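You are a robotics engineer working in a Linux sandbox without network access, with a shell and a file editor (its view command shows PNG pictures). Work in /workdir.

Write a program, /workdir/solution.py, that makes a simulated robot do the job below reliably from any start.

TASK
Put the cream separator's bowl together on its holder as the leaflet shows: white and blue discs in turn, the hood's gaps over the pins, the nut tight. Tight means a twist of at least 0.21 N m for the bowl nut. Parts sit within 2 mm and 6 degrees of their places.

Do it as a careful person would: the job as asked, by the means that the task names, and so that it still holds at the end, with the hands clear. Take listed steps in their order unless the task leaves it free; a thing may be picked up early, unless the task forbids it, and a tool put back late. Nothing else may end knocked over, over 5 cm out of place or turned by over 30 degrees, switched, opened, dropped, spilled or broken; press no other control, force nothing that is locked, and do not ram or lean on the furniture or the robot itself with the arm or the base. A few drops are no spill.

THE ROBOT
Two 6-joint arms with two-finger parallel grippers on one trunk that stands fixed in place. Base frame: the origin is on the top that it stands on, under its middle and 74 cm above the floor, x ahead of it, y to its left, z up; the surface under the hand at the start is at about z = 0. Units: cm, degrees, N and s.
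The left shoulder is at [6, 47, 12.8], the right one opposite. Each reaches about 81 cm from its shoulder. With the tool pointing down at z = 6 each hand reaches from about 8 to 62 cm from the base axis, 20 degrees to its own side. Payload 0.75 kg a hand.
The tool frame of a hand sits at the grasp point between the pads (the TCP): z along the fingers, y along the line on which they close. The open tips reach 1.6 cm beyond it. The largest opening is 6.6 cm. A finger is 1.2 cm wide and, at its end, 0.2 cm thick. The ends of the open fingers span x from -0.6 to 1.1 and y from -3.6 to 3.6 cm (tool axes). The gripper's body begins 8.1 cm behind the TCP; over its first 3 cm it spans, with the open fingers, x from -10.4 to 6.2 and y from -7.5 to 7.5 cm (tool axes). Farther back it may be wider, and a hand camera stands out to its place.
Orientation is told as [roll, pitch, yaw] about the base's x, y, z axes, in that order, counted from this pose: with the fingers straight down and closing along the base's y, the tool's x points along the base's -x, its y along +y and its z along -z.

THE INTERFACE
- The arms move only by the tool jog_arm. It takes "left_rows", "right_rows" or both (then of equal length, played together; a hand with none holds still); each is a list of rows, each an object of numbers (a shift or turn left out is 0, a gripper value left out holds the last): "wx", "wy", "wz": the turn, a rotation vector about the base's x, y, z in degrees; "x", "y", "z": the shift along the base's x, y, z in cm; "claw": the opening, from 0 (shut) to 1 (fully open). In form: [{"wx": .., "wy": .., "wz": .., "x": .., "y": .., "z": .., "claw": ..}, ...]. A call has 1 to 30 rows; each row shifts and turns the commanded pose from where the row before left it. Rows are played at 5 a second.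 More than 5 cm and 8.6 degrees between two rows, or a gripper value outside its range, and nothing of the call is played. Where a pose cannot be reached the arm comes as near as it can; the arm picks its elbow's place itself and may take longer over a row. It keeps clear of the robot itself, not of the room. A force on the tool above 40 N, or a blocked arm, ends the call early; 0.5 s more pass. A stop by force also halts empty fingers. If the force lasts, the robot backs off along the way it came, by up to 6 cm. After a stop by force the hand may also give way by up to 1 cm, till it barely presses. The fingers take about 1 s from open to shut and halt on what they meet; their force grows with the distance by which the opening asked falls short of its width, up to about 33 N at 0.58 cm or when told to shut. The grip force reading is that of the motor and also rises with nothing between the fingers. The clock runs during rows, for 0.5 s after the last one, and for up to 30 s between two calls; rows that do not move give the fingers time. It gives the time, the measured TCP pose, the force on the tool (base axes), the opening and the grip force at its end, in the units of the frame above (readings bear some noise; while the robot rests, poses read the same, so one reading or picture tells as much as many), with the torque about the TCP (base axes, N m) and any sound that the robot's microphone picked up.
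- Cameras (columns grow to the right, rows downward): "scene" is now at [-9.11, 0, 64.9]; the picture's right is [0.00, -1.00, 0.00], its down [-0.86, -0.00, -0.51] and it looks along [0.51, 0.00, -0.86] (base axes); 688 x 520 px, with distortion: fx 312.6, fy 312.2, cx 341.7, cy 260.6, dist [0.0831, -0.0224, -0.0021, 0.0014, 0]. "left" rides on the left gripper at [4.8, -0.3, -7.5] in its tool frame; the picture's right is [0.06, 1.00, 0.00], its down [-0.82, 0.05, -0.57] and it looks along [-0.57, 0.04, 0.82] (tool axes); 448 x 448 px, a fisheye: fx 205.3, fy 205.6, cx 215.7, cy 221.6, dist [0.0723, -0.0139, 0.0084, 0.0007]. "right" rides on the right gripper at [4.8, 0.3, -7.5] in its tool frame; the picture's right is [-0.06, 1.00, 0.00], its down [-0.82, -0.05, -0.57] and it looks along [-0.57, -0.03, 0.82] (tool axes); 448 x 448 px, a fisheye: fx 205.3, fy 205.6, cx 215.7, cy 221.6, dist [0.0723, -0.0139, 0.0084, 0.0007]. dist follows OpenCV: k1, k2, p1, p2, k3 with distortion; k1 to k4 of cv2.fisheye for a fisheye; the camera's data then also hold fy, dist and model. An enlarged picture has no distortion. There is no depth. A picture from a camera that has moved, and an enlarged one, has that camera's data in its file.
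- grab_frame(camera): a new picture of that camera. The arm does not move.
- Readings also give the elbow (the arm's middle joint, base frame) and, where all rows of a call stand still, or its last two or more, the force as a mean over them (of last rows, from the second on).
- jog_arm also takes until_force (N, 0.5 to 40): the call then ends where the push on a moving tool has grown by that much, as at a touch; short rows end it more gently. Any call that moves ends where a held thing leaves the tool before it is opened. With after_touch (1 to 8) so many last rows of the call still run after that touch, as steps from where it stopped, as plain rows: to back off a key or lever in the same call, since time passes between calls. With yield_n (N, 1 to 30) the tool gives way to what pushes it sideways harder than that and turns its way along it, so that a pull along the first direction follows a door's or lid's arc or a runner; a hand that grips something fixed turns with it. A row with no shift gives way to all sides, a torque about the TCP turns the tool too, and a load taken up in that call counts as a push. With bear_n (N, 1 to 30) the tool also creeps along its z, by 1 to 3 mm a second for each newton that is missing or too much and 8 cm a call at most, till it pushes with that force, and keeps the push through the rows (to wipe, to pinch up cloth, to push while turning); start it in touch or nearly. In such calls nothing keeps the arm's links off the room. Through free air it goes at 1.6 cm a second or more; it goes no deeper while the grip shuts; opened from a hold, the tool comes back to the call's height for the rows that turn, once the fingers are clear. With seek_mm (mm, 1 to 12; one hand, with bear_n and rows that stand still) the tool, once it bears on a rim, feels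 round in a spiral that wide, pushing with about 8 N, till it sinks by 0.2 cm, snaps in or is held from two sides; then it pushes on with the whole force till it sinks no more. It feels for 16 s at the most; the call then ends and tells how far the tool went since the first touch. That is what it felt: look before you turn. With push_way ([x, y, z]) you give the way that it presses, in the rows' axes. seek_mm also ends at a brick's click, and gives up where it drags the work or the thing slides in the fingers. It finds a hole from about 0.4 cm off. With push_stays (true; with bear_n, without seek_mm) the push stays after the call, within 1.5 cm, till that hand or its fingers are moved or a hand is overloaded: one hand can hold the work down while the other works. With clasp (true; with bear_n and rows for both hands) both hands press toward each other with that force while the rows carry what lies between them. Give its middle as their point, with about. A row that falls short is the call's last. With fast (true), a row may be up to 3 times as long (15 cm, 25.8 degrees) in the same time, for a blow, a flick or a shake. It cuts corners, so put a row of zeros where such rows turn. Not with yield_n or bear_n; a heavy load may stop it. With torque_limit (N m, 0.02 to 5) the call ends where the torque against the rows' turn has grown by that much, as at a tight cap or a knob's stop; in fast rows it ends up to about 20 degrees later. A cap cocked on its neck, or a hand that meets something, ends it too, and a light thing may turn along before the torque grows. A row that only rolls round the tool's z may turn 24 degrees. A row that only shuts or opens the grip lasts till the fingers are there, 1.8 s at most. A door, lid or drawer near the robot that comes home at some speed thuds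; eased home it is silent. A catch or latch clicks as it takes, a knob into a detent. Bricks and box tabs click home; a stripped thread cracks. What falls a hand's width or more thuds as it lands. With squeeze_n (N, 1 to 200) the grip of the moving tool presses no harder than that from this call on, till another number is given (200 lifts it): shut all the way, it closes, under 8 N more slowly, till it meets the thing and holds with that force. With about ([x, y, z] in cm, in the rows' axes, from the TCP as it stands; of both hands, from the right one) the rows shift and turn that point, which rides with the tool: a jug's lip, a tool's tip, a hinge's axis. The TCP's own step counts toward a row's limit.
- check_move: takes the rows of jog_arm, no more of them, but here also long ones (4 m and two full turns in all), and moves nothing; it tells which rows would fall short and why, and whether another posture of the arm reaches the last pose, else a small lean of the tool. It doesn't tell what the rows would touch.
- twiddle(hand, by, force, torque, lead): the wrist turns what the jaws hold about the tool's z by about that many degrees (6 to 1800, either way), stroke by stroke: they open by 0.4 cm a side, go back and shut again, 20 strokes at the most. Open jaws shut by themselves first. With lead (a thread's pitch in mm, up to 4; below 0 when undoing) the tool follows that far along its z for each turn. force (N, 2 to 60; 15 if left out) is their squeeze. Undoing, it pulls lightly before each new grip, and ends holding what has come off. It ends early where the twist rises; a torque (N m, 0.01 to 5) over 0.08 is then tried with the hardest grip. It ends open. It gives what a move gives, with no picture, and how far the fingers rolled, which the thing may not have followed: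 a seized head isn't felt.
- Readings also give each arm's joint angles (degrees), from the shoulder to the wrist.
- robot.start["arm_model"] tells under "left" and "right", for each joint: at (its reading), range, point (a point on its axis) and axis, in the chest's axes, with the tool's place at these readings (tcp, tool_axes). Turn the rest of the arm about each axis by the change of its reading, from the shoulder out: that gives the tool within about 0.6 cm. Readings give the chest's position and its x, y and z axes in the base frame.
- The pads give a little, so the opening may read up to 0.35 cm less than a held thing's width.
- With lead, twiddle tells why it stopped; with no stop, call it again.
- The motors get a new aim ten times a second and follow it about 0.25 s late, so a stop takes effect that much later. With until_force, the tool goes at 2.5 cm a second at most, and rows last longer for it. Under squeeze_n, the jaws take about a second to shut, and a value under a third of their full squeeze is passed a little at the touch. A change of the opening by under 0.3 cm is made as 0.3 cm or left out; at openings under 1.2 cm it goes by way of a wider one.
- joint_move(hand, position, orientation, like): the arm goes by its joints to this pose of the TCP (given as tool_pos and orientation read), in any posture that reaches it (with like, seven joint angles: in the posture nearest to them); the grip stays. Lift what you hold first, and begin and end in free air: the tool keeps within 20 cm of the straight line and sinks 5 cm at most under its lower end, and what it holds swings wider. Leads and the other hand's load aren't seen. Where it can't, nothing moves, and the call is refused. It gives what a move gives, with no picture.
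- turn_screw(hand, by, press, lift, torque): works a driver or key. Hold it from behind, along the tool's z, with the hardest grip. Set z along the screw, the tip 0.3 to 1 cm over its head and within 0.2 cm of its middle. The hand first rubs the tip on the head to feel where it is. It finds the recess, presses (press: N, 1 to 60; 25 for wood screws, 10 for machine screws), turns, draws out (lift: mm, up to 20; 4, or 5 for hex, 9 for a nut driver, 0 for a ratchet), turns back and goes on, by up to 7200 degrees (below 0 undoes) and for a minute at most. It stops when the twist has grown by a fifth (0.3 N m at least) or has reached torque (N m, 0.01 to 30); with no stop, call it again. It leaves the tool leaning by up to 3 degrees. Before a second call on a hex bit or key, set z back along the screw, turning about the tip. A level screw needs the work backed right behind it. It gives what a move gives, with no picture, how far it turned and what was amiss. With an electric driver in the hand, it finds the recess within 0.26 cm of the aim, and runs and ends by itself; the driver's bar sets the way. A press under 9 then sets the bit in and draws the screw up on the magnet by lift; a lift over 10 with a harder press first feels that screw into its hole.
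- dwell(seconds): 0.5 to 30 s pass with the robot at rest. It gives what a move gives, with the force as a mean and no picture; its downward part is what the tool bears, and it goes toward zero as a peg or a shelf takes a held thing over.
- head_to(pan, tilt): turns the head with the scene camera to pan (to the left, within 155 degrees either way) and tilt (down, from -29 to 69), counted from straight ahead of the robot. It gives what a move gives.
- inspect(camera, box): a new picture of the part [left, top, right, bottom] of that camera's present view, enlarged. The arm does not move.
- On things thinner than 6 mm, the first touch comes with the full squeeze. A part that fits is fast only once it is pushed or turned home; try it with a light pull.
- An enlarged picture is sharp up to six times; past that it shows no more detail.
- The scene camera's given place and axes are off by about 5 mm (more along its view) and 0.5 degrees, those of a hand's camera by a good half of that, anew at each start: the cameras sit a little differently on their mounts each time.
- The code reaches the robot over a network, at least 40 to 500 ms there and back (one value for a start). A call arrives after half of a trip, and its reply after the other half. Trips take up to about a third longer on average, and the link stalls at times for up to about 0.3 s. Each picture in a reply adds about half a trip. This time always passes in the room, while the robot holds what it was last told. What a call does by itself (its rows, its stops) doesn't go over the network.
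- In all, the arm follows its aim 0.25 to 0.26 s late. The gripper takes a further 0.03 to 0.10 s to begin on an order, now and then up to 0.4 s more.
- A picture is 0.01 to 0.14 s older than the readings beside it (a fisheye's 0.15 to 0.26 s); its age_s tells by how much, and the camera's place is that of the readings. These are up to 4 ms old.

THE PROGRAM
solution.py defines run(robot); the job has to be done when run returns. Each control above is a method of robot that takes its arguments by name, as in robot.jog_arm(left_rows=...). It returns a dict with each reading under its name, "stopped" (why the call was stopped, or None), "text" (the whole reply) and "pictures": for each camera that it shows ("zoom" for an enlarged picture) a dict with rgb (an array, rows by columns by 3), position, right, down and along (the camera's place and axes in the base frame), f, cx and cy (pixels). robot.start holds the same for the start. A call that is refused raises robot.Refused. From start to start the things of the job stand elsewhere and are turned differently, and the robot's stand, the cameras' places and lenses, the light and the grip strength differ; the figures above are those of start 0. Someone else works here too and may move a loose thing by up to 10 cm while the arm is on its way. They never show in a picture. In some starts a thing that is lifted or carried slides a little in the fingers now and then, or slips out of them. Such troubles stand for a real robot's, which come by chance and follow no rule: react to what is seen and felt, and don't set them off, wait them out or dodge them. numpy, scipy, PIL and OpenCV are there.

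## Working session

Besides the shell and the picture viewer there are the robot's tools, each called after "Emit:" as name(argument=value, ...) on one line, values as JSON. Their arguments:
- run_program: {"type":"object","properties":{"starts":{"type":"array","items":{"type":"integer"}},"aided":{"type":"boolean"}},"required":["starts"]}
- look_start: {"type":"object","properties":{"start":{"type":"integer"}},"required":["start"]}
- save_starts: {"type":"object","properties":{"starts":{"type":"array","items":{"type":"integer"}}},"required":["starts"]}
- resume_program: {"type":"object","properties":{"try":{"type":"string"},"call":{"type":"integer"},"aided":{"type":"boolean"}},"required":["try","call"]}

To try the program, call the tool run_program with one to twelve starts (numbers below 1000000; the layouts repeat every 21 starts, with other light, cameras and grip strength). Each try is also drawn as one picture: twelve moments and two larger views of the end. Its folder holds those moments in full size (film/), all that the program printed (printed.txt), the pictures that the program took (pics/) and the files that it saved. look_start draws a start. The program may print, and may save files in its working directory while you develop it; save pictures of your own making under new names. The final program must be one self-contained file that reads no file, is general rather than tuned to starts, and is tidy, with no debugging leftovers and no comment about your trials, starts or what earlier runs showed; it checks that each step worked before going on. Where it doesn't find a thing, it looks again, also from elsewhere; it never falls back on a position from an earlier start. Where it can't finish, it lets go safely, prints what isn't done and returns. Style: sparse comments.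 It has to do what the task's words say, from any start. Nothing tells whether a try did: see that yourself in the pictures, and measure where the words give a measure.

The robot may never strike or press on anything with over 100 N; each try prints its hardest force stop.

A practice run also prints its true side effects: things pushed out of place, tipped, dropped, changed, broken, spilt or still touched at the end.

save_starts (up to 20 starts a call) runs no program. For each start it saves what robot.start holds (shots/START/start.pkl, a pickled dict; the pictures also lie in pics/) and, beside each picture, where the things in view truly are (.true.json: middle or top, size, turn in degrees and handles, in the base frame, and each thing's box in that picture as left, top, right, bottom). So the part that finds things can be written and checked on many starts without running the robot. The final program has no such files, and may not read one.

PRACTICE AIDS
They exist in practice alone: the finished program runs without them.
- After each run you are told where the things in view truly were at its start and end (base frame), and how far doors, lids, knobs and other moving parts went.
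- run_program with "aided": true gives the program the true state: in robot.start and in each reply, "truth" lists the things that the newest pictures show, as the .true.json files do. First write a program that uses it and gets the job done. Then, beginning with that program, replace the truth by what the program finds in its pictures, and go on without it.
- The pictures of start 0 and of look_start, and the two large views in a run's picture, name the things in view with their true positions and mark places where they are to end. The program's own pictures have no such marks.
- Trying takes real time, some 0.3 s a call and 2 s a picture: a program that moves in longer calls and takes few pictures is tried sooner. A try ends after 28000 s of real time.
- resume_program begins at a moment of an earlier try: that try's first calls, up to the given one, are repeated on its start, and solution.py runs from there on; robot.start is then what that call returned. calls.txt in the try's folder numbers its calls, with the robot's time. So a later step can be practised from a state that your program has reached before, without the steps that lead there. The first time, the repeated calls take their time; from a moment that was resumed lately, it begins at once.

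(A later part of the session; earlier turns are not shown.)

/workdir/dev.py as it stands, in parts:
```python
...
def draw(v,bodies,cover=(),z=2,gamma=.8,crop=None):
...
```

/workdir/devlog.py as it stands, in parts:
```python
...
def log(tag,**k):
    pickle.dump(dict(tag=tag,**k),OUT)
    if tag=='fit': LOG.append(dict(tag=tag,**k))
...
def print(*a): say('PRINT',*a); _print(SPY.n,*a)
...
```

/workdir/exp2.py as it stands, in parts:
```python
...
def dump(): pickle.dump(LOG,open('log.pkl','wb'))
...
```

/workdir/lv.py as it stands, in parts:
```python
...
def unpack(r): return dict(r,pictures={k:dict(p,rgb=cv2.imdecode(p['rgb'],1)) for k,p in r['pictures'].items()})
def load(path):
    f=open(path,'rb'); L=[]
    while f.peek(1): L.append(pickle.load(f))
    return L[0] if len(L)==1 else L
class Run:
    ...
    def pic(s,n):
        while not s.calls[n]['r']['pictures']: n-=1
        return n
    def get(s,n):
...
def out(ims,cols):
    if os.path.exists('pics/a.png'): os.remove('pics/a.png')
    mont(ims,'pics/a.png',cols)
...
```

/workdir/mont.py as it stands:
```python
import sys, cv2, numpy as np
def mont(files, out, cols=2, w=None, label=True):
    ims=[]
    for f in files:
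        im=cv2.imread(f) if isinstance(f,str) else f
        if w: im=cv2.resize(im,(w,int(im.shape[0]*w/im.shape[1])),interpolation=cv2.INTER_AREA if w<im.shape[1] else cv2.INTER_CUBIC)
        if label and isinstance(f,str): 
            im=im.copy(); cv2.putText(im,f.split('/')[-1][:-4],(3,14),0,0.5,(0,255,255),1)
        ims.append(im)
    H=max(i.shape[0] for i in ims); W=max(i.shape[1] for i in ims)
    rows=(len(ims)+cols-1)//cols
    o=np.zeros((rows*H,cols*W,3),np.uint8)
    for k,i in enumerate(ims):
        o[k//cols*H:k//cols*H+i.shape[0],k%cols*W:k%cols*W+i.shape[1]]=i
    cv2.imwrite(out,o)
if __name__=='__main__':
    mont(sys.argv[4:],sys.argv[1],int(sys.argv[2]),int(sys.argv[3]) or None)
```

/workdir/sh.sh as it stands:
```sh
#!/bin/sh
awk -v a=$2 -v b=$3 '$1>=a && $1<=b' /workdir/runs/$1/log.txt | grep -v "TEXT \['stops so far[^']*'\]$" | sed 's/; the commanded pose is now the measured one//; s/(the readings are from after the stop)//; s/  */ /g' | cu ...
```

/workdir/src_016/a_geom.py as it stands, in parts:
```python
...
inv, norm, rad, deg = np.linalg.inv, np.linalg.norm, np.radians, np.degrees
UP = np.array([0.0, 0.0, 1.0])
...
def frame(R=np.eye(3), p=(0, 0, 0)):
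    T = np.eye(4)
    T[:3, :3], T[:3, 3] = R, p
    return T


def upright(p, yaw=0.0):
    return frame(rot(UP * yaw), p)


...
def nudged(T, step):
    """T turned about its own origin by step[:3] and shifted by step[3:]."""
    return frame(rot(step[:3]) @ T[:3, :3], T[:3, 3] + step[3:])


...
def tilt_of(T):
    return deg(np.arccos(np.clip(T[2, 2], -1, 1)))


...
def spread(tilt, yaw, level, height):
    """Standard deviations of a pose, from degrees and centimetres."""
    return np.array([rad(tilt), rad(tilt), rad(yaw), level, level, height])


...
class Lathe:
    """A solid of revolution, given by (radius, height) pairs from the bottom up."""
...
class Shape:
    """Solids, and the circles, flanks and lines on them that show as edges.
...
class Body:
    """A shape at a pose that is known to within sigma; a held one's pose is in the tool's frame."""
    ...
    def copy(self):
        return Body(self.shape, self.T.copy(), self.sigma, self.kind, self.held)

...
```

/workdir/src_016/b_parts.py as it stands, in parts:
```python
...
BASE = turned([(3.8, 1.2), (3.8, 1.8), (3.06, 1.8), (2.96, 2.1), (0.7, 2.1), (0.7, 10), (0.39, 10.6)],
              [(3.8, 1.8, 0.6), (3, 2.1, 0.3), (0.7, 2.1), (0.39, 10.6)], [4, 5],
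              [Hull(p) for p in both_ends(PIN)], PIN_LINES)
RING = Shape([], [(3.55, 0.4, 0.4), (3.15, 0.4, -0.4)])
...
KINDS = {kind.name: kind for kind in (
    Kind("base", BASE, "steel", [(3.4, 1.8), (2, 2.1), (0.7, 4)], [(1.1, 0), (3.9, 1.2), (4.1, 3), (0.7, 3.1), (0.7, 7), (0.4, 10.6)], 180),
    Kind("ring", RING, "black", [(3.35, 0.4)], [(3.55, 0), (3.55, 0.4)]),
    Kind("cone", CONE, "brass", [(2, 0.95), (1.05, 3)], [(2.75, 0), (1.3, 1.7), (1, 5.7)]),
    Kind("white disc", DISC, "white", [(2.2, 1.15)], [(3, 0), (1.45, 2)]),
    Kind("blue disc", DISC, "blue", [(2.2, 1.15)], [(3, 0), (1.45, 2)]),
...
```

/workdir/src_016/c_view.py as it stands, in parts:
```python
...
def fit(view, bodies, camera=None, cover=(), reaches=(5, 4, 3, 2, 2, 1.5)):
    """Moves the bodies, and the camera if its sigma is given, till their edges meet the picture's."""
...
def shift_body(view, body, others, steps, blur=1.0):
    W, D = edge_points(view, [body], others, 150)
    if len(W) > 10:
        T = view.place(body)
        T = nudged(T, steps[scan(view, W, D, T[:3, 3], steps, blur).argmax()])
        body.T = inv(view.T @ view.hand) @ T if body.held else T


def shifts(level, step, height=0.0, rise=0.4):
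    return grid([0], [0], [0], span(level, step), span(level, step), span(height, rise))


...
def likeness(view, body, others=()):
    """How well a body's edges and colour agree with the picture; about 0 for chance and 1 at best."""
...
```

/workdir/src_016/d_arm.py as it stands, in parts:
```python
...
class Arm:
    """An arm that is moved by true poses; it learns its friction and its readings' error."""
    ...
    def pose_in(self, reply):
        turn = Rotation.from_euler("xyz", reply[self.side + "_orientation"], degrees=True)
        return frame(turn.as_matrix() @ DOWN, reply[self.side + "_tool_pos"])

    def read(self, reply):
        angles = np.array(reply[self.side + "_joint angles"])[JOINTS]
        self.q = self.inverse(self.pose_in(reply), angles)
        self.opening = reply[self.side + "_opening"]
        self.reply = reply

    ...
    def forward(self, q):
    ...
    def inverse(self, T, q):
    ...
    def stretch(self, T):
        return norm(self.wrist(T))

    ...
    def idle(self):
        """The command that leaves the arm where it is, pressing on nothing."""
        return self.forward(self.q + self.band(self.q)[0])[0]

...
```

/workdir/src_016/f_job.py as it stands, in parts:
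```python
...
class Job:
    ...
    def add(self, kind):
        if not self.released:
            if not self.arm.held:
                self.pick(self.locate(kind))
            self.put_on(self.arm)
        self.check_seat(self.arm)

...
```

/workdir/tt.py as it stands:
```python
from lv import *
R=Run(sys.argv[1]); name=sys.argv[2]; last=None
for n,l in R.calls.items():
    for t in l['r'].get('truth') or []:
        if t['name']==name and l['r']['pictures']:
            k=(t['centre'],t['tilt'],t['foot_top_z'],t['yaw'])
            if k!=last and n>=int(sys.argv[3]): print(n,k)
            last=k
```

```bash
cd /workdir && export OMP_NUM_THREADS=1 && cat > t23.py <<'E'
from lv import *
import glob
class Rb: pass
D={}
for d in sorted(glob.glob('runs/016_*')):
    run=d.split('/')[1]; R=Run(run); rb=Rb(); rb.start=unpack(R.L[0]['r'])
    lows=set()
    for l in open(d+'/log.txt'):
        if 'lowered to' in l:
            j=int(l.split()[0])
            while R.calls[j]['name']!='jog_arm': j-=1
            lows.add(j)
    for side in ('left','right'):
        a=Arm(rb,side); rows=[]; C=a.command; qc=a.inverse(C,a.q); lead=np.zeros(6); epoch=0
        for n,l in R.calls.items():
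            if l['name']=='jog_arm' and side+'_rows' in l['k']:
                r=l['r']; q0=a.q.copy(); a.read(r); path=[qc]
                for w in l['k'][side+'_rows']:
                    C=nudged(C,np.r_[rad([w.get(k,0) for k in('wx','wy','wz')]),[w.get(k,0) for k in 'xyz']]); path.append(a.inverse(C,path[-1]))
                qc=path[-1]; bad=bool(r['stopped']) or 'out of reach' in r['text']
                if bad: C=a.pose_in(r) if r['stopped'] else a.idle(); qc=a.inverse(C,a.q); epoch+=1
                T,J=a.forward(a.q); lever=deg(J[5]-12*np.cross(J[:3].T,T[:3,2])[:,2])
                rows.append(dict(n=n,q0=q0,q=a.q.copy(),qc=qc,path=np.array(path),J=J,lever=lever,bad=bad,epoch=epoch,low=n in lows,stretch=a.stretch(T),opening=a.opening,F=r[side+'_wrist_force'],claw='claw' in l['k'][side+'_rows'][0],T=T))
        D[run,side]=rows
pickle.dump(D,open('armdata.pkl','wb'))
E
python3 t23.py; cat > t24.py <<'E'
from dev import *
D=pickle.load(open('armdata.pkl','rb'))
for key,rows in D.items():
    A=[];B=[];jn=[]
    for r in rows:
        if r['bad'] or r['epoch'] or r['low'] or r['stretch']>58 or r['opening']<4 or len(r['path'])>30: continue
        p=r['path']; Ji=inv(r['J'])
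        for j in range(6):
            d=p[-1,j]-p[:-1,j]; k=np.flatnonzero(abs(d)>2.0)
            mv=r['q'][j]-r['q0'][j]
            if len(k): 
                s=np.sign(d[k[-1]])
                if (d[k[-1]:]*s<-.05).any(): continue
            elif abs(mv)>.15 and len(p)<7: s=np.sign(mv)
            else: continue
            x=np.zeros(30); x[j]=1; x[6+j]=r['lever'][j]/30; x[12+j]=s; x[18+j]=s*abs(r['lever'][j])/30; x[24:]=Ji[j]*np.r_[rad([1,1,1]),1,1,1]
            A.append(x); B.append(r['qc'][j]-r['q'][j]); jn.append(j)
    if len(A)<150: continue
    A,B,jn=np.array(A),np.array(B),np.array(jn); o=[]
    for cols in (24,30):
        w=np.ones(len(B))
        for it in range(5):
            X=A[:,:cols]; th=np.linalg.solve(X.T@(X*w[:,None])+1e-2*np.eye(cols),X.T@(w*B)); res=B-X@th; w=1/(1+(res/.2)**2)
        o.append(np.array([1.48*np.median(abs(res[jn==j])) for j in range(6)]))
    print(key,len(B),o[0],o[1],'c',th[24:]); print('     sag',th[:6],'lsag',th[6:12],'fr',th[12:18],'lfr',th[18:24])
E
python3 t24.py
```

```text
('016_start23', 'left') 215 [0.19 0.13 0.19 0.26 0.16 0.35] [0.13 0.14 0.14 0.25 0.16 0.28] c [-0.22 -0.07  0.02 -0.16 -0.14  0.04]
     sag [-0.13  0.61 -0.5  -0.03  0.04 -0.1 ] lsag [ 0.    1.    0.25 -0.23 -0.37 -0.  ] fr [0.18 0.09 0.62 0.03 0.04 0.21] lfr [ 0.    0.39 -0.18  0.61 -0.27  0.  ]
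('016_start23', 'right') 541 [0.12 0.2  0.29 0.24 0.27 0.36] [0.09 0.19 0.28 0.23 0.26 0.35] c [ 0.05  0.2  -0.27 -0.07 -0.01 -0.07]
     sag [ 0.09  0.22 -0.15 -0.24 -0.1   0.  ] lsag [ 0.    0.83  0.48  0.14 -0.99 -0.01] fr [ 0.26  0.07  0.55 -0.03  0.01  0.1 ] lfr [ 0.    0.39 -0.09  0.54  0.04 -0.  ]
('016_start24', 'left') 485 [0.09 0.12 0.17 0.28 0.23 0.37] [0.11 0.11 0.15 0.19 0.2  0.34] c [-0.07  0.05  0.5  -0.05  0.01 -0.14]
     sag [-0.04  0.19  0.2   0.02  0.21 -0.46] lsag [ 0.    0.85  1.   -0.46 -1.1   0.  ] fr [ 0.21 -0.06  0.29  0.    0.07  0.09] lfr [ 0.    0.45  0.1  -0.05 -0.12 -0.  ]
('016_start24', 'right') 390 [0.11 0.14 0.24 0.24 0.27 0.35] [0.1  0.13 0.19 0.23 0.21 0.33] c [ 0.02 -0.06 -0.56  0.08 -0.   -0.05]
     sag [ 0.02  0.1   0.25  0.08 -0.01 -0.36] lsag [ 0.    0.76  0.79  0.42  0.92 -0.  ] fr [0.3  0.2  0.51 0.07 0.09 0.15] lfr [ 0.    0.29 -0.11 -0.11 -0.75  0.  ]
('016_start25', 'left') 449 [0.19 0.2  0.25 0.2  0.24 0.21] [0.17 0.19 0.23 0.2  0.25 0.24] c [-0.03 -0.07 -0.19 -0.02  0.11  0.05]
     sag [ 0.07  0.52 -0.27 -0.04 -0.11  0.43] lsag [0.   0.94 0.35 0.07 0.39 0.  ] fr [0.21 0.03 0.35 0.03 0.03 0.17] lfr [ 0.    0.42  0.03 -0.37 -0.15  0.  ]
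('016_start25', 'right') 439 [0.19 0.22 0.19 0.22 0.22 0.47] [0.16 0.16 0.19 0.23 0.24 0.44] c [-0.1  -0.04 -0.31 -0.06 -0.02 -0.12]
     sag [ 0.04  0.16  0.25  0.08  0.01 -0.33] lsag [ 0.    0.76  0.87 -0.06  0.8   0.  ] fr [0.36 0.15 0.04 0.04 0.11 0.18] lfr [ 0.    0.31  0.4  -0.   -0.41  0.  ]
('016_start31', 'right') 285 [0.18 0.23 0.15 0.21 0.24 0.29] [0.12 0.21 0.17 0.21 0.22 0.2 ] c [-0.05  0.11  0.36 -0.11 -0.11  0.2 ]
     sag [-0.06  0.58 -0.27 -0.09 -0.12  0.59] lsag [0.   0.94 0.3  0.09 1.85 0.  ] fr [ 0.27 -0.16  0.74 -0.01 -0.1   0.1 ] lfr [ 0.    0.55 -0.41 -0.02  0.95 -0.  ]
('016_start36', 'left') 443 [0.26 0.17 0.31 0.42 0.42 0.38] [0.3  0.13 0.27 0.26 0.4  0.44] c [ 0.11  0.48  0.45 -0.33  0.1  -0.05]
     sag [ 0.06  0.07 -0.93 -0.3  -0.53 -0.03] lsag [ 0.    0.58 -0.23  1.06 -2.34 -0.02] fr [ 0.13 -0.14 -0.02 -0.04 -0.04  0.08] lfr [ 0.    0.52  0.3   0.38  0.42 -0.01]
('016_start36', 'right') 374 [0.18 0.14 0.29 0.19 0.24 0.31] [0.17 0.15 0.27 0.22 0.24 0.3 ] c [ 0.05 -0.13 -0.47  0.04  0.01 -0.01]
     sag [ 0.06  0.16  0.78  0.08  0.08 -0.35] lsag [ 0.    0.79  1.51 -0.13 -1.41 -0.  ] fr [0.29 0.06 0.59 0.02 0.03 0.19] lfr [ 0.    0.37 -0.14 -0.4   0.19  0.  ]
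('016_start38', 'left') 419 [0.25 0.13 0.23 0.26 0.26 0.36] [0.18 0.13 0.23 0.21 0.28 0.27] c [-0.12 -0.    0.06 -0.07  0.11 -0.05]
     sag [ 0.05  0.16 -0.31  0.02 -0.21  0.38] lsag [0.   0.89 0.13 2.36 0.72 0.01] fr [0.21 0.02 0.69 0.   0.   0.11] lfr [ 0.    0.44 -0.32  0.98  0.05  0.  ]
('016_start39', 'left') 278 [0.08 0.12 0.18 0.22 0.22 0.23] [0.09 0.1  0.19 0.19 0.26 0.21] c [ 0.24 -0.03 -0.41  0.01  0.12 -0.12]
     sag [ 0.1   0.17 -0.18 -0.16  0.01  0.52] lsag [0.   0.77 0.52 0.62 1.23 0.  ] fr [ 0.29  0.05  0.36 -0.01  0.11  0.16] lfr [ 0.    0.41 -0.06  0.85 -1.25  0.  ]
('016_start39', 'right') 443 [0.17 0.23 0.23 0.35 0.26 0.39] [0.15 0.22 0.21 0.2  0.25 0.24] c [ 0.11  0.29 -0.85 -0.04  0.05 -0.31]
     sag [-0.03 -0.26  0.1  -0.22  0.05 -0.72] lsag [ 0.    0.64  0.81  0.33 -1.07  0.  ] fr [ 0.17  0.1   0.37 -0.04  0.    0.11] lfr [ 0.    0.33 -0.03  0.2   0.56 -0.01]
```

```bash
cd /workdir && for k in hood nut ring base cone top; do grep -hE " seat [0-9]+ $k" runs/016_*/log.txt runs/015*/log.txt | sed 's/  */ /g; s/s0.00 L0.00//' | cut -c1-170; done; grep -hE " seat [0-9]+ (white|blue)" runs/016_*/log.txt | sed 's/  */ /g; s/s0.00 L0.00//' | awk 'NR%4==0' | cut -c1-170
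```

```text
430 629s seat 14 hood  [26.15 -3.87 3.5 ] y90 t0.1 true [26.5, -4.9, 7.2] err [-0.36 1.03 -0.1 ] y-90 t0 sup 0.88 lastL 0.79
459 642s seat 14 hood  [27.36 4.47 3.46] y-89 t0.7 true [26.6, 5.1, 7.2] err [ 0.72 -0.63 -0.14] y-89 t0 sup 0.89 lastL 0.81
494 728s seat 14 hood  [26.69 5.33 3.54] y-90 t0.9 true [26.6, 5.1, 7.2] err [ 0.05 0.19 -0.06] y-91 t0 sup 0.94 lastL 0.81
439 620s seat 14 hood  [27.42 5.03 3.58] y89 t0.5 true [26.5, 5.1, 7.2] err [ 0.92 -0.11 -0.02] y89 t0 sup 0.94 lastL 0.84
620 810s seat 14 hood  [26.13 0.47 3.67] y88 t1.1 true [26.6, 0.2, 7.7] err [-0.4 0.26 -0.43] y98 t5 sup 0.34 lastL 0.59
408 619s seat 14 hood  [26.92 -4.13 3.61] y89 t0.7 true [26.6, -5.0, 7.2] err [0.29 0.83 0.01] y-91 t0 sup 0.94 lastL 0.82
470 679s seat 15 nut  [26.18 -3.95 11.63] y35 t0.5 true [26.5, -5.0, 12.3] err [-0.33 1.04 -0.02] y95 t0 sup 0.91 lastL 0.86
519 714s seat 15 nut  [27.03 4.35 11.64] y158 t0.8 true [26.5, 5.0, 12.3] err [ 0.52 -0.65 -0.01] y98 t0 sup 0.88 lastL 0.83
534 777s seat 15 nut  [26.57 5.21 11.7 ] y159 t0.8 true [26.5, 4.9, 12.3] err [0.06 0.3 0.05] y-81 t0 sup 0.97 lastL 0.83
469 654s seat 15 nut  [27.51 4.86 11.67] y-22 t0.6 true [26.5, 5.0, 12.3] err [ 1.01 -0.15 0.02] y38 t0 sup 0.98 lastL 0.84
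685 881s seat 14 nut  [25.54 -0.48 12.22] y39 t14.2 true [26.5, 0.0, 12.3] err [-0.89 -0.33 0.55] y97 t0 sup 0.42 lastL 0.60
441 663s seat 15 nut  [26.74 -4.15 11.66] y94 t1.2 true [26.6, -5.0, 12.3] err [0.13 0.85 0. ] y34 t0 sup 0.99 lastL 0.85
84 193s seat 1 ring  [26.37 -5.12 11.48] y65 t19.8 true [26.5, -4.9, 3.4] err [-0.2 -0.23 8.26] y-15 t0 sup 0.36 lastL 0.00
79 155s seat 2 ring  [26.08 -3.88 2.9 ] y72 t0.8 true [26.3, -5.0, 3.5] err [-0.22 1.12 -0.4 ] y-15 t2 sup 0.72 lastL 0.85
98 173s seat 2 ring  [26.95 4.2 3.11] y-103 t0.5 true [26.4, 4.9, 3.4] err [ 0.55 -0.7 -0.09] y142 t0 sup 1.00 lastL 0.89
99 175s seat 2 ring  [26.63 -5.1 3.17] y73 t0.1 true [26.5, -5.0, 3.4] err [ 0.13 -0.1 -0.03] y1 t0 sup 1.00 lastL 0.90
96 171s seat 1 ring  [26.77 -0.51 11.57] y69 t9.0 true [26.4, 0.0, 3.4] err [ 0.4 -0.49 8.37] y-29 t0 sup 0.24 lastL 0.05
93 180s seat 1 ring  [ 20.73 -11.01 11.82] y88 t14.4 true [21.4, -10.1, 3.4] err [-0.7 -0.87 8.61] y29 t0 sup 0.32 lastL 0.01
123 211s seat 2 ring  [26.52 5.15 3.14] y63 t0.3 true [26.5, 4.9, 3.4] err [ 0.02 0.25 -0.06] y-39 t0 sup 1.00 lastL 0.87
201 258s seat 1 ring  [ 22. -11.06 11.71] y76 t15.8 true [21.3, -10.2, 3.6] err [ 0.66 -0.82 8.3 ] y-29 t3 sup 0.35 lastL 0.02
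99 167s seat 2 ring  [27.28 4.81 3.09] y3 t0.8 true [26.4, 4.9, 3.4] err [ 0.88 -0.09 -0.11] y-90 t0 sup 1.00 lastL 0.93
196 325s seat 1 ring  [ 20.77 -10.85 11.73] y105 t12.5 true [21.5, -10.1, 3.4] err [-0.68 -0.75 8.52] y42 t0 sup 0.33 lastL 0.08
106 178s seat 2 ring  [26.25 0.3 2.92] y102 t2.0 true [26.5, 0.0, 3.4] err [-0.24 0.3 -0.28] y-16 t0 sup 0.83 lastL 0.87
87 163s seat 2 ring  [26.68 -4.06 3.16] y81 t0.1 true [26.4, -5.0, 3.4] err [ 0.28 0.94 -0.04] y-20 t0 sup 1.00 lastL 0.86
52 122s seat 1 base  [26.6 -4.84 1.41] y90 t0.4 true [26.5, -5.0, 6.7] err [0.06 0.15 0.01] y89 t0 sup 0.76 lastL 0.65
50 100s seat 1 base  [26.26 -4.14 1.29] y-90 t0.2 true [26.5, -5.1, 6.7] err [-0.23 0.95 -0.11] y90 t0 sup 0.72 lastL 0.66
54 106s seat 1 base  [27.25 4.03 1.24] y91 t0.8 true [26.5, 4.9, 6.7] err [ 0.67 -0.86 -0.16] y91 t0 sup 0.75 lastL 0.63
53 103s seat 1 base  [26.9 -5.19 1.53] y-91 t0.1 true [26.6, -5.1, 6.7] err [ 0.3 -0.09 0.13] y90 t0 sup 0.68 lastL 0.62
58 109s seat 1 base  [26.43 0.33 1.35] y-91 t0.6 true [26.4, -0.1, 6.7] err [ 0.02 0.49 -0.05] y-90 t0 sup 0.77 lastL 0.67
57 115s seat 1 base  [ 20.77 -10.18 1.49] y-91 t0.4 true [21.5, -10.1, 6.7] err [-0.76 -0.06 0.09] y-90 t0 sup 0.76 lastL 0.65
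46 90s seat 0 base  [11.96 52.27 0.29] y60 t13.1 true [18.2, 56.4, 5.3] err [-6.47 -5.31 0.15] y-93 t0 sup 0.21 lastL 0.11
83 143s seat 1 base  [26.69 5.22 1.38] y-90 t0.7 true [26.6, 4.9, 6.7] err [ 0.03 0.32 -0.02] y90 t0 sup 0.76 lastL 0.68
47 83s seat 0 base  [-0.61 23.45 0.3 ] y-8 t27.7 true [11.8, 35.1, 5.2] err [ -9.95 -11.67 -0.2 ] y-120 t22 sup 0.25 lastL 0.09
89 134s seat 1 base  [ 21.85 -10.18 1.33] y-90 t0.3 true [21.5, -10.1, 6.7] err [ 0.34 -0.06 -0.07] y90 t0 sup 0.71 lastL 0.69
62 108s seat 1 base  [27.56 4.81 1.31] y-91 t0.4 true [26.5, 5.0, 6.7] err [ 1.03 -0.18 -0.09] y-91 t0 sup 0.74 lastL 0.64
83 161s seat 0 base  [34.02 21.96 0.45] y1 t28.7 true [30.4, 35.8, 5.3] err [ 1.1 -13.53 -0.2 ] y-114 t0 sup 0.26 lastL 0.20
160 260s seat 1 base  [ 21.93 -10.53 1.37] y90 t0.6 true [21.5, -10.1, 6.7] err [ 0.39 -0.39 -0.03] y-89 t0 sup 0.68 lastL 0.64
54 102s seat 1 base  [26.24 0.32 1.43] y-90 t0.5 true [26.6, 0.0, 6.7] err [-0.41 0.33 0.03] y-90 t0 sup 0.71 lastL 0.66
57 108s seat 1 base  [26.96 -4.28 1.26] y-90 t0.4 true [26.5, -5.0, 6.7] err [ 0.45 0.68 -0.15] y90 t0 sup 0.66 lastL 0.67
111 200s seat 3 cone  [26.17 -3.93 3.51] y-14 t0.5 true [26.4, -5.0, 6.4] err [-0.24 1.1 -0.04] y-35 t0 sup 0.68 lastL 0.76
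126 220s seat 3 cone  [27.16 4.29 3.5 ] y-64 t0.2 true [26.4, 5.0, 6.4] err [ 0.75 -0.71 -0.05] y87 t0 sup 0.93 lastL 0.81
132 226s seat 3 cone  [26.72 -5.28 3.52] y-29 t0.2 true [26.4, -5.0, 6.4] err [ 0.32 -0.29 -0.03] y-81 t0 sup 0.67 lastL 0.72
152 261s seat 3 cone  [26.68 5.16 3.49] y-75 t0.4 true [26.6, 4.9, 6.4] err [ 0.1 0.25 -0.06] y142 t0 sup 0.93 lastL 0.80
125 212s seat 3 cone  [27.51 4.82 3.49] y-43 t0.6 true [26.5, 4.8, 6.4] err [ 1. -0.01 -0.06] y31 t0 sup 0.92 lastL 0.77
148 238s seat 3 cone  [26.16 0.47 3.5 ] y-67 t0.6 true [26.6, 0.1, 6.4] err [-0.41 0.38 -0.05] y134 t0 sup 0.74 lastL 0.75
117 213s seat 3 cone  [26.83 -4.26 3.5 ] y12 t0.2 true [26.4, -5.1, 6.4] err [ 0.42 0.83 -0.05] y49 t0 sup 0.85 lastL 0.81
392 584s seat 13 top disc  [26.21 -3.97 6.5 ] y32 t0.2 true [26.5, -5.1, 8.4] err [-0.3 1.13 -0.2 ] y-63 t0 sup 0.75 lastL 0.64
407 584s seat 13 top disc  [27.22 4.21 6.51] y17 t0.2 true [26.6, 5.1, 8.4] err [ 0.62 -0.9 -0.19] y-76 t0 sup 0.76 lastL 0.70
448 673s seat 13 top disc  [26.69 5.19 6.66] y22 t0.6 true [26.6, 5.0, 8.4] err [ 0.08 0.18 -0.04] y-73 t0 sup 0.86 lastL 0.72
404 578s seat 13 top disc  [27.48 4.97 6.69] y30 t0.5 true [26.5, 5.1, 8.4] err [ 0.98 -0.14 -0.01] y-62 t0 sup 0.90 lastL 0.74
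453 635s seat 13 top disc  [26.15 0.37 6.58] y32 t0.9 true [26.5, 0.0, 8.4] err [-0.37 0.36 -0.12] y-64 t0 sup 0.78 lastL 0.69
376 579s seat 13 top disc  [26.9 -4.19 6.61] y22 t0.7 true [26.5, -5.0, 8.4] err [ 0.38 0.81 -0.09] y-69 t0 sup 0.86 lastL 0.73
225 342s seat 7 blue disc  [26.21 -4.02 4.57] y167 t0.4 true [26.5, -5.1, 5.6] err [-0.29 1.09 -0.03] y70 t0 sup 0.64 lastL 0.85
342 506s seat 11 blue disc  [26.16 -4.11 5.93] y-4 t0.7 true [26.4, -5.2, 7.0] err [-0.23 1.09 -0.07] y-94 t0 sup 0.86 lastL 0.83
204 318s seat 6 white disc  [27.15 4.33 4.42] y6 t0.2 true [26.5, 5.1, 5.3] err [ 0.65 -0.77 0.12] y-95 t0 sup 0.99 lastL 0.97
302 447s seat 10 white disc  [27.2 4.39 5.72] y6 t0.3 true [26.6, 5.2, 6.6] err [ 0.6 -0.81 0.12] y-87 t0 sup 0.98 lastL 0.92
201 312s seat 5 blue disc  [26.74 -5.06 4.01] y-18 t0.6 true [26.4, -4.8, 4.9] err [ 0.33 -0.26 0.11] y-102 t0 sup 0.75 lastL 0.92
325 477s seat 9 blue disc  [26.74 -5.23 5.45] y15 t1.3 true [26.5, -4.9, 6.3] err [ 0.22 -0.34 0.15] y-73 t0 sup 0.65 lastL 0.73
177 295s seat 4 white disc  [26.61 5.3 3.99] y-14 t0.3 true [26.7, 4.9, 4.6] err [-0.1 0.39 0.39] y-97 t0 sup 0.88 lastL 0.98
304 471s seat 8 white disc  [26.61 5.31 5.11] y-34 t0.3 true [26.6, 5.0, 6.0] err [0.01 0.32 0.11] y-118 t0 sup 0.94 lastL 0.95
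423 638s seat 12 white disc  [26.64 5.07 6.49] y9 t0.5 true [26.6, 4.9, 7.3] err [0.04 0.16 0.19] y-80 t0 sup 0.97 lastL 0.91
243 359s seat 7 blue disc  [27.41 5.03 4.68] y-43 t0.5 true [26.5, 5.1, 5.6] err [ 0.91 -0.06 0.08] y-137 t0 sup 0.87 lastL 0.87
349 507s seat 11 blue disc  [27.35 4.89 6.13] y11 t1.2 true [26.4, 5.2, 7.0] err [ 0.96 -0.32 0.13] y-83 t0 sup 0.81 lastL 0.81
242 356s seat 6 white disc  [26.11 0.57 4.48] y3 t1.0 true [26.6, 0.1, 5.3] err [-0.49 0.45 0.18] y-96 t0 sup 0.75 lastL 0.97
355 513s seat 10 white disc  [26.12 0.32 5.74] y7 t0.3 true [26.6, 0.1, 6.6] err [-0.49 0.23 0.14] y-84 t0 sup 0.86 lastL 0.89
163 279s seat 5 blue disc  [26.83 -4.06 4.12] y-5 t2.2 true [26.5, -5.1, 4.9] err [0.37 1.05 0.22] y-91 t0 sup 0.73 lastL 0.86
275 441s seat 9 blue disc  [26.81 -4.24 5.35] y29 t0.4 true [26.4, -5.1, 6.3] err [0.41 0.86 0.05] y-68 t0 sup 0.84 lastL 0.78grep: runs/015*/log.txt: No such file or directory
grep: runs/015*/log.txt: No such file or directory
grep: runs/015*/log.txt: No such file or directory
grep: runs/015*/log.txt: No such file or directory
grep: runs/015*/log.txt: No such file or directory
grep: runs/015*/log.txt: No such file or directory
```

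```bash
cd /workdir && export OMP_NUM_THREADS=1 && cat > t19.py <<'E'
from lv import *
ims=[]
for s,n in ((21,83),(28,95),(30,92),(37,195),(32,200),(23,79),(24,98),(25,99),(31,123),(36,99),(38,106),(39,87)):
    R=Run(f'016_start{s}'); n=R.pic(n); F=R.fits[n]; k=[i for i,f in enumerate(F) if f['bodies'][0][0]=='ring'][0]
    R.fits[n]=F[:k]; v,B,c=R.get(n); tr={t['name']:t for t in v.truth}
    ring=Body(RING,upright((*B[0].p[:2],3.2)),spread(.02,1,.2,.003),KINDS['ring'])
    shift_body(v,ring,B+c,shifts(.6,.05)); fit(v,[ring],None,B+c,(2,2,1.5)); L=likeness(v,ring,B+c)
    r2=Body(RING,ring.T@frame(p=UP*.1),spread(.5,1,.2,.03),KINDS['ring']); fit(v,[r2],None,c+[B[0],Body(Shape(BASE.solids[1:]+[Lathe([(.7,2.1),(.7,10)])]),B[1].T)],(2,2,1.5))
    print(s,n,'off',(ring.p-B[0].p)[:2],'base',B[1].p-B[0].p,'true',(np.array(tr['sealing ring']['centre'])-tr['bowl base']['centre'])[:2],tr['sealing ring']['tilt'],f'sup {ring.support:.2f} L {L:.2f}','| free',r2.p-B[0].p,f'{tilt_of(r2.T):.1f} {r2.support:.2f}')
    ims.append(draw(v,[],c,z=3.3,gamma=.6,crop=(ring.p,165)))
out(ims,4)
E
python3 t19.py; python3 tt.py 016_start23 'sealing ring' 70 | head -20; ./sh.sh 016_start32 165 203 200
```

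```text
21 83 off [0.04 0.17] base [-0.03  0.03  1.41] true [0.  0.1] 0 sup 0.54 L 0.92 | free [0.01 0.18 3.3 ] 0.1 0.60
28 95 off [-0.25 -0.24] base [-0.03 -0.04  1.41] true [0.  0.1] 0 sup 0.59 L 0.86 | free [-0.25 -0.23  3.3 ] 0.1 0.54
30 92 off [-0.24 -0.07] base [-0.01 -0.01  1.41] true [-0.1  0. ] 0 sup 0.43 L 0.89 | free [-0.19 -0.04  3.32] 0.1 0.58
37 195 off [-0.08  0.1 ] base [-0.02 -0.01  1.41] true [ 0.1 -0.1] 0 sup 0.39 L 0.90 | free [-0.09  0.16  3.31] 0.1 0.49
32 200 off [-0.07 -0.25] base [0.03 0.02 1.4 ] true [-0.2 -0.1] 3 sup 0.45 L 0.89 | free [-0.09 -0.3   3.29] 0.1 0.44
23 79 off [-0.17 -0.04] base [-0.01 -0.02  1.41] true [-0.2  0.1] 2 sup 0.35 L 0.86 | free [-0.2   0.06  3.29] 0.0 0.50
24 98 off [-0.1  -0.38] base [0.   0.01 1.41] true [-0.1  0. ] 0 sup 0.49 L 0.89 | free [-0.1  -0.38  3.31] 0.2 0.53
25 99 off [0.07 0.02] base [ 0.04 -0.01  1.41] true [-0.1  0. ] 0 sup 0.37 L 0.91 | free [ 0.1  -0.02  3.31] 0.2 0.46
31 123 off [-0.05 -0.34] base [0.03 0.01 1.41] true [-0.1  0. ] 0 sup 0.37 L 0.91 | free [-0.01 -0.32  3.31] 0.2 0.48
36 99 off [-0.14 -0.02] base [ 0.01 -0.01  1.41] true [-0.1  0. ] 0 sup 0.55 L 0.89 | free [-0.16 -0.03  3.31] 0.2 0.61
38 106 off [-0.23 -0.06] base [0.02 0.04 1.41] true [ 0.  -0.1] 0 sup 0.66 L 0.78 | free [-0.22 -0.09  3.31] 0.0 0.60
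39 87 off [-0.12 -0.28] base [-0.02  0.02  1.4 ] true [-0.1  0. ] 0 sup 0.58 L 0.93 | free [-0.09 -0.28  3.3 ] 0.0 0.57
70 ([26.5, -5.2, 5.2], 1, [4.9, 5.5], -16.0)
71 ([26.5, -5.2, 5.2], 1, [4.9, 5.4], -15.0)
73 ([26.5, -5.0, 5.0], 1, [4.8, 5.3], -16.0)
75 ([26.4, -4.9, 4.0], 1, [3.8, 4.3], -15.0)
79 ([26.3, -5.0, 3.5], 2, [3.2, 3.9], -15.0)
107 ([26.3, -5.0, 3.4], 0, [3.2, 3.6], -15.0)
111 ([26.4, -5.0, 3.4], 0, [3.2, 3.6], -15.0)
135 ([26.4, -5.0, 3.4], 0, [3.2, 3.6], -14.0)
139 ([26.5, -5.1, 3.4], 0, [3.2, 3.6], -14.0)
425 ([26.5, -5.0, 3.4], 0, [3.2, 3.7], -14.0)
429 ([26.5, -5.0, 3.4], 0, [3.2, 3.6], -14.0)
465 ([26.5, -5.1, 3.4], 0, [3.2, 3.6], -16.0)
497 ([26.4, -5.1, 3.4], 0, [3.2, 3.6], -19.0)
511 ([26.5, -5.1, 3.4], 0, [3.2, 3.6], -19.0)
546 ([26.4, -5.1, 3.4], 0, [3.2, 3.6], -19.0)
574 ([26.5, -5.1, 3.4], 0, [3.2, 3.6], -19.0)
582 ([26.5, -5.1, 3.4], 0, [3.2, 3.6], -17.0)
603 ([26.5, -5.1, 3.4], 0, [3.2, 3.6], -19.0)
166 215s picked 5.1 ('ring s0.68 L0.83 [ 20.05 -56.33 4.85] y-0 t0.5 true [19.4, -56.9, 5.6] err [ 0.65 0.57 -0.55] y-105 t0', array([ 0.01, -0.04, 1.45]))
169 226s watch#169 seen 282 sup 0.65 jump 0.1 [ 0.02 -0.02 -0.09] | held ring s0.68 L0.93 [ 21.76 -10.21 13.38] y76 t0.7 true [21.4, -10.2, 13.9] err [ 0.35 -0.02 -0.32] y-28 t0
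171 228s watch#171 seen 293 sup 0.65 jump 0.0 [ 0. 0.03 -0.07] | held ring s0.71 L0.93 [21.89 -9.96 12.73] y76 t0.4 true [21.5, -10.0, 13.3] err [ 0.39 0.04 -0.37] y-29 t1
173 231s watch#173 seen 406 sup 0.63 jump 0.1 [0. 0.08 0.04] | held ring s0.72 L0.90 [ 21.86 -10.2 4.78] y76 t0.3 true [21.5, -10.2, 5.1] err [ 0.36 0. -0.12] y-29 t1
173 231s lowered to 4.70 0: 4.78 [1.4, -0.1, 2.9]
174 231s watch#174 seen 405 sup 0.60 jump 0.1 [0.01 0.07 0.02] | held ring s0.72 L0.90 [ 21.87 -10.2 4.74] y76 t0.4 true [21.5, -10.2, 5.1] err [ 0.37 0. -0.16] y-29 t1
179 236s watch#179 seen 409 sup 0.60 jump 0.3 [0.09 0.27 0.17] | held ring s0.72 L0.89 [ 21.78 -10.02 4.66] y76 t0.7 true [21.3, -10.2, 4.9] err [ 0.47 0.18 -0.04] y-29 t1
184 241s watch#184 seen 406 sup 0.61 jump 0.1 [0.01 0.09 0.01] | held ring s0.73 L0.85 [ 21.69 -10.31 4.53] y76 t0.8 true [21.3, -10.3, 4.9] err [ 0.39 -0.01 -0.17] y-29 t1
189 246s watch#189 seen 412 sup 0.60 jump 0.1 [-0. 0.07 0.03] | held ring s0.71 L0.85 [ 21.93 -10.01 4.73] y76 t1.0 true [21.6, -10.0, 5.1] err [ 0.33 -0.01 -0.17] y-29 t1
194 251s watch#194 seen 409 sup 0.63 jump 0.2 [0.02 0.05 0.04] | held ring s0.78 L0.89 [ 21.79 -10.04 4.75] y76 t0.2 true [21.4, -10.0, 5.1] err [ 0.39 -0.04 -0.15] y-29 t1
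196 254s watch#196 seen 415 sup 0.62 jump 0.3 [-0.03 0.05 0.03] | held ring s0.57 L0.77 [ 21.71 -10.15 3.62] y76 t1.1 true [21.4, -10.2, 4.0] err [ 0.31 0.05 -0.18] y-29 t1
196 254s lowered to 3.55 (0, 0, 0): 3.62 [-0.5, 0.3, 7.8]
198 256s claw 4.4 4.38 0.1
200 258s watch#200 seen 290 sup 0.67 jump 0.1 [-0.02 -0.02 0.07]
201 258s seat 1 ring s0.00 L0.00 [ 22. -11.06 11.71] y76 t15.8 true [21.3, -10.2, 3.6] err [ 0.66 -0.82 8.3 ] y-29 t3 sup 0.35 lastL 0.02
201 258s PRINT Setback: the ring is not in its seat
203 262s claw 4.4 4.38 0.1
```

View /workdir/pics/a.png

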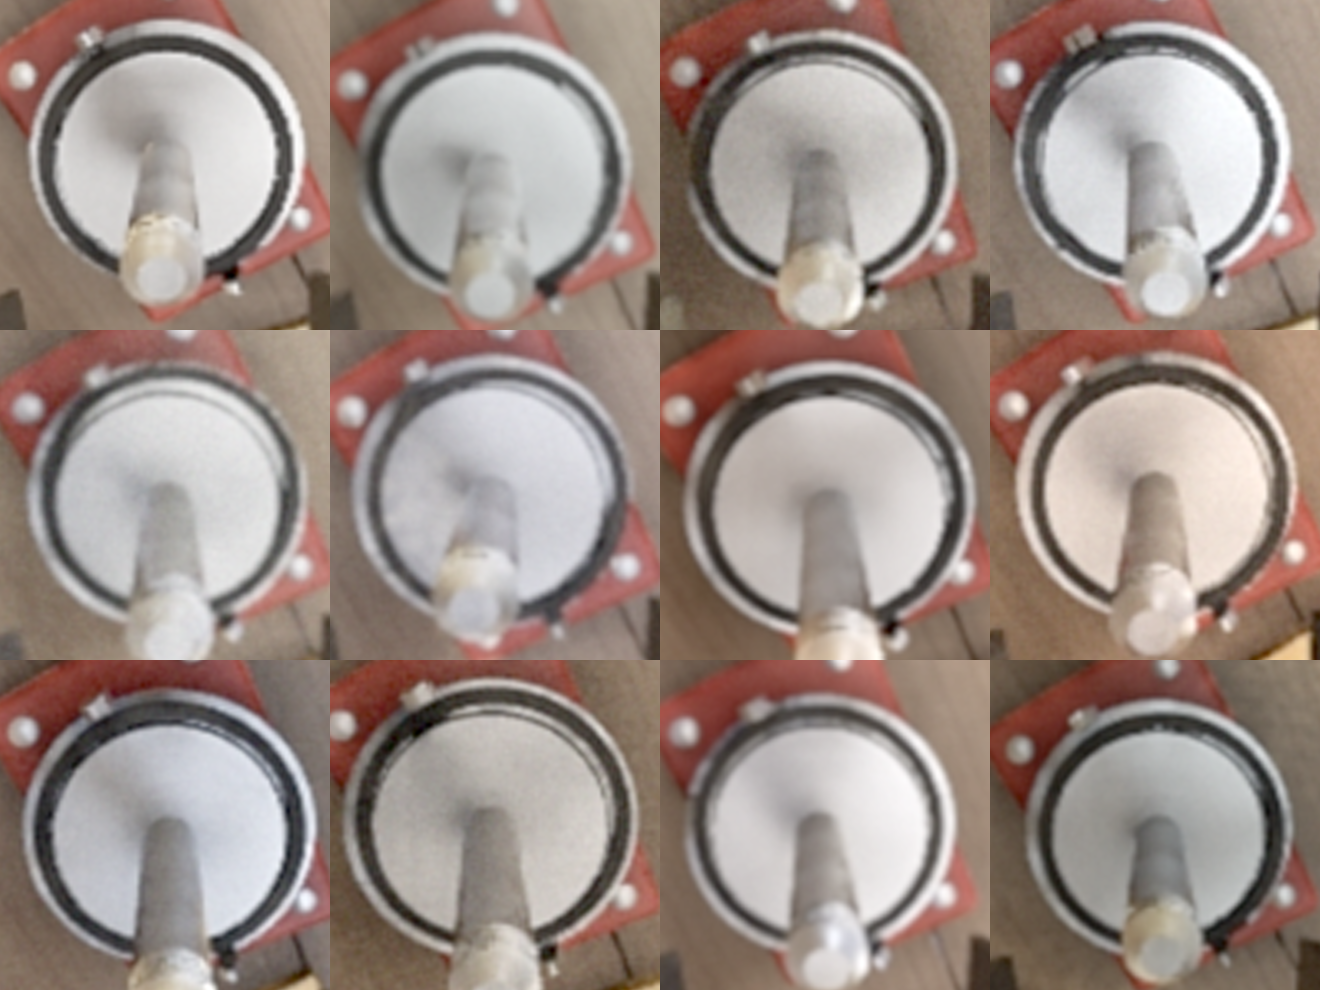

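```bash
cd /workdir && export OMP_NUM_THREADS=1 && grep -h "Setback" runs/016_*/log.txt | sed 's/^[0-9]* [0-9]*s PRINT Setback: //' | cut -c1-60 | sort | uniq -c | sort -rn; grep -H "picked.*'base" runs/016_*/log.txt | sed 's/  */ /g' | cut -c6-220; ./sh.sh 016_start31 20 47 200; ./sh.sh 016_start32 20 47 200
```

```text
     35 the ring lies out of reach
      8 the white disc lies out of reach
      5 the ring is not in its seat
      4 the nut is not where it was seen
      3 the white disc does not show in the fingers
      3 the base is not in its seat
      2 the white disc is not where it was seen
      2 the ring is not where it was seen
      2 the right arm was stopped: stopped in row 3 (right hand): th
      2 the left arm fell short of its aim
      2 the fingers missed the nut
      2 the fingers do not come round the nut
      1 the white disc is not in its seat
      1 the right arm was stopped: stopped in row 6 (right hand): th
      1 the right arm was stopped: stopped in row 2 (right hand): th
      1 the nut is not in its seat
      1 the left arm was stopped: stopped in row 5 (left hand): the 
      1 the left arm was stopped: stopped in row 3 (left hand): the 
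      1 the hood does not go down to its seat
      1 the bowl does not look as it should
      1 the base does not come over the bowl's middle
016_start21/log.txt:34 91s picked 1.27 ('base s0.74 L0.71 [ 4.65 30.33 3.31] y47 t0.3 true [3.9, 29.7, 9.3] err [ 0.73 0.61 -0.69] y47 t0', array([1.55, 0.02, 6.46]))
016_start23/log.txt:33 77s picked 1.29 ('base s0.71 L0.67 [14.06 30.28 3.26] y-58 t11.0 true [14.3, 30.2, 9.6] err [-0.72 0.97 -1.14] y122 t12', array([ 1.42, -0. , 6.32]))
016_start24/log.txt:41 86s picked 1.27 ('base s0.70 L0.63 [31.79 58.26 4.05] y-179 t1.2 true [30.9, 57.0, 9.1] err [0.99 1.28 0.25] y-179 t1', array([ 1.54, -0.03, 6.25]))
016_start25/log.txt:37 80s picked 1.28 ('base s0.70 L0.61 [43.88 29.93 3.77] y32 t0.7 true [43.3, 29.9, 9.1] err [ 0.64 0.05 -0.03] y-148 t0', array([1.63, 0.05, 6.4 ]))
016_start28/log.txt:37 80s picked 1.27 ('base s0.73 L0.70 [21.96 47.08 3.26] y-24 t10.6 true [21.5, 47.4, 9.4] err [-0.45 0.04 -0.93] y-24 t11', array([0.48, 0.02, 6.52]))
016_start30/log.txt:33 81s picked 1.26 ('base s0.72 L0.69 [26.3 44.01 3.25] y-6 t0.5 true [26.1, 44.2, 9.2] err [ 0.22 -0.23 -0.65] y-5 t0', array([1.5 , 0.08, 6.29]))
016_start31/log.txt:40 82s picked 1.26 ('base s0.43 L0.43 [16.9 55.29 3.85] y84 t6.4 true [16.6, 54.8, 7.0] err [-0.2 0.17 2.11] y-116 t29', array([-0.1 , 0.29, 5.36]))
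016_start31/log.txt:65 114s picked 1.26 ('base s0.71 L0.76 [17.95 56.39 3.57] y87 t0.3 true [18.1, 56.2, 9.2] err [-0.18 0.18 -0.33] y-93 t0', array([1.52, 0.02, 6.4 ]))
016_start32/log.txt:41 77s picked 1.27 ('base s0.63 L0.65 [14.47 34.62 3.74] y67 t23.9 true [12.2, 35.2, 9.1] err [ 0.34 0.36 -0.51] y-113 t23', array([3.3 , 0.08, 5.51]))
016_start32/log.txt:68 102s picked 1.27 ('base s0.66 L0.65 [13.93 34.29 3.72] y59 t24.4 true [11.7, 35.2, 9.1] err [ 0.44 0.35 -0.56] y-121 t24', array([2.55, 0.04, 5.85]))
016_start36/log.txt:38 77s picked 1.27 ('base s0.72 L0.64 [25.41 60.23 4.28] y32 t1.3 true [25.8, 58.8, 9.2] err [-0.33 1.33 0.38] y32 t1', array([1.66, 0.04, 6.41]))
016_start37/log.txt:35 79s picked 1.25 ('base s0.42 L0.44 [30.33 36.16 1.29] y60 t1.2 true [30.9, 36.3, 6.6] err [-0.6 -0.04 -0.01] y-123 t1', array([ 2.18, -0.01, 7.97]))
016_start37/log.txt:103 187s picked 1.27 ('base s0.53 L0.59 [28.3 35.8 3.33] y66 t3.5 true [29.1, 36.1, 9.5] err [-0.48 -0.31 -0.88] y-114 t4', array([ 1.72, -0.01, 6.46]))
016_start38/log.txt:34 75s picked 1.25 ('base s0.67 L0.66 [28.8 49.34 3.6 ] y36 t0.5 true [29.7, 49.1, 9.3] err [-0.87 0.27 -0.4 ] y36 t0', array([ 1.44, -0.02, 6.22]))
016_start39/log.txt:36 80s picked 1.28 ('base s0.72 L0.66 [44.72 40.54 3.52] y5 t0.9 true [46.0, 39.5, 9.2] err [-1.2 1.02 -0.38] y-175 t1', array([1.64, 0.04, 6.35]))
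20 53s grip base left twist 24 lean 5
24 65s sight 2.5 base s0.83 L0.72 [17.23 55.97 -0.4 ] y67 t0.4 true [17.4, 55.6, 5.3] err [-0.18 0.34 -0.4 ] y-113 t0
25 65s CHECK left hand would fall short: row 6 (row 6: the arm would meet the robot's body; short by 0.3 cm and 0.0 degrees; no clear posture reaches the last pose from here; it does with the tool tur
25 65s unreachable left 22 [59. 26.] [17.2 55.89 6.1 ]
26 65s CHECK left hand would fall short: row 7, 8 (row 7: the arm would meet the robot's body; short by 0.6 cm and 0.0 degrees; no clear posture reaches the last pose from here; it does with the tool 
26 65s unreachable left 32 [59. 38.] [17.2 55.89 6.1 ]
27 65s grip base left twist -19 lean 5
30 70s sight 2.5 base s0.79 L0.68 [17.26 55.96 -0.39] y67 t0.6 true [17.4, 55.6, 5.3] err [-0.14 0.31 -0.39] y-113 t0
31 70s grip base left twist -19 lean 5
35 77s sight 0.8 base s0.78 L0.69 [17.19 55.77 -0.41] y67 t0.6 true [17.4, 55.6, 5.3] err [-0.18 0.13 -0.41] y-113 t0
37 80s claw 0.0 1.26 23.8
40 82s picked 1.26 ('base s0.43 L0.43 [16.9 55.29 3.85] y84 t6.4 true [16.6, 54.8, 7.0] err [-0.2 0.17 2.11] y-116 t29', array([-0.1 , 0.29, 5.36]))
41 85s TEXT ['stopped in row 3 (left hand): the held thing left the tool']
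41 85s PRINT Setback: the left arm was stopped: stopped in row 3 (left hand): the held thing left the tool
45 90s claw 3.5 3.5 0.0
46 90s seat 0 base s0.00 L0.00 [11.96 52.27 0.29] y60 t13.1 true [18.2, 56.4, 5.3] err [-6.47 -5.31 0.15] y-93 t0 sup 0.21 lastL 0.11
46 90s PRINT Setback: the base is not in its seat
20 54s CHECK left hand would fall short: row 21, 22 (row 21: the arm would meet the robot's body; short by 3.4 cm and 0.0 degrees; no clear posture reaches the last pose from here)
20 54s unreachable left -138 [ 65. 143.] [12.38 35.16 6.5 ]
21 54s CHECK left hand would fall short: row 20, 21 (row 20: the arm would meet the robot's body; short by 3.6 cm and 0.0 degrees; no clear posture reaches the last pose from here)
21 54s unreachable left -129 [ 64. 140.] [12.4 35.23 6.5 ]
22 54s CHECK left hand would fall short: row 21, 22 (row 21: the arm would meet the robot's body; short by 3.1 cm and 0.0 degrees; no clear posture reaches the last pose from here)
22 54s unreachable left -147 [ 66. 145.] [12.35 35.1 6.5 ]
23 54s CHECK left hand would fall short: row 19, 20 (row 19: the arm would meet the robot's body; short by 3.9 cm and 0.0 degrees; no clear posture reaches the last pose from here)
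23 54s unreachable left -122 [ 68. 151.] [12.68 35.3 6.49]
24 54s CHECK left hand would fall short: row 22, 23 (row 22: the arm would meet the robot's body; short by 2.7 cm and 0.0 degrees; no clear posture reaches the last pose from here)
24 54s unreachable left -156 [ 67. 148.] [12.31 35.04 6.49]
25 54s CHECK left hand would fall short: row 20, 21 (row 20: the arm would meet the robot's body; short by 3.6 cm and 0.0 degrees; no clear posture reaches the last pose from here)
25 54s unreachable left -131 [ 68. 152.] [12.66 35.18 6.5 ]
26 54s CHECK left hand would fall short: row 22, 23 (row 22: the arm would meet the robot's body; short by 2.7 cm and 0.0 degrees; no clear posture reaches the last pose from here; it does with the to
26 54s unreachable left -156 [ 72. 155.] [12.52 34.87 6.49]
27 54s grip base left twist -173 lean 35
31 66s sight 2.5 base s0.69 L0.64 [14.65 34.5 -0.24] y68 t22.2 true [12.3, 35.0, 5.2] err [ 0.5 0.28 -0.54] y-112 t22
32 66s grip base left twist -175 lean 35
35 71s sight 0.8 base s0.78 L0.73 [14.51 34.68 -0.16] y68 t22.3 true [12.3, 35.0, 5.2] err [ 0.36 0.45 -0.45] y-112 t22
38 75s claw 0.0 1.27 23.1
41 77s picked 1.27 ('base s0.63 L0.65 [14.47 34.62 3.74] y67 t23.9 true [12.2, 35.2, 9.1] err [ 0.34 0.36 -0.51] y-113 t23', array([3.3 , 0.08, 5.51]))
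42 80s TEXT ['stopped in row 5 (left hand): the held thing left the tool']
42 80s PRINT Setback: the left arm was stopped: stopped in row 5 (left hand): the held thing left the tool
46 83s claw 3.5 3.5 0.0
47 83s seat 0 base s0.00 L0.00 [-0.61 23.45 0.3 ] y-8 t27.7 true [11.8, 35.1, 5.2] err [ -9.95 -11.67 -0.2 ] y-120 t22 sup 0.25 lastL 0.09
47 83s PRINT Setback: the base is not in its seat
```

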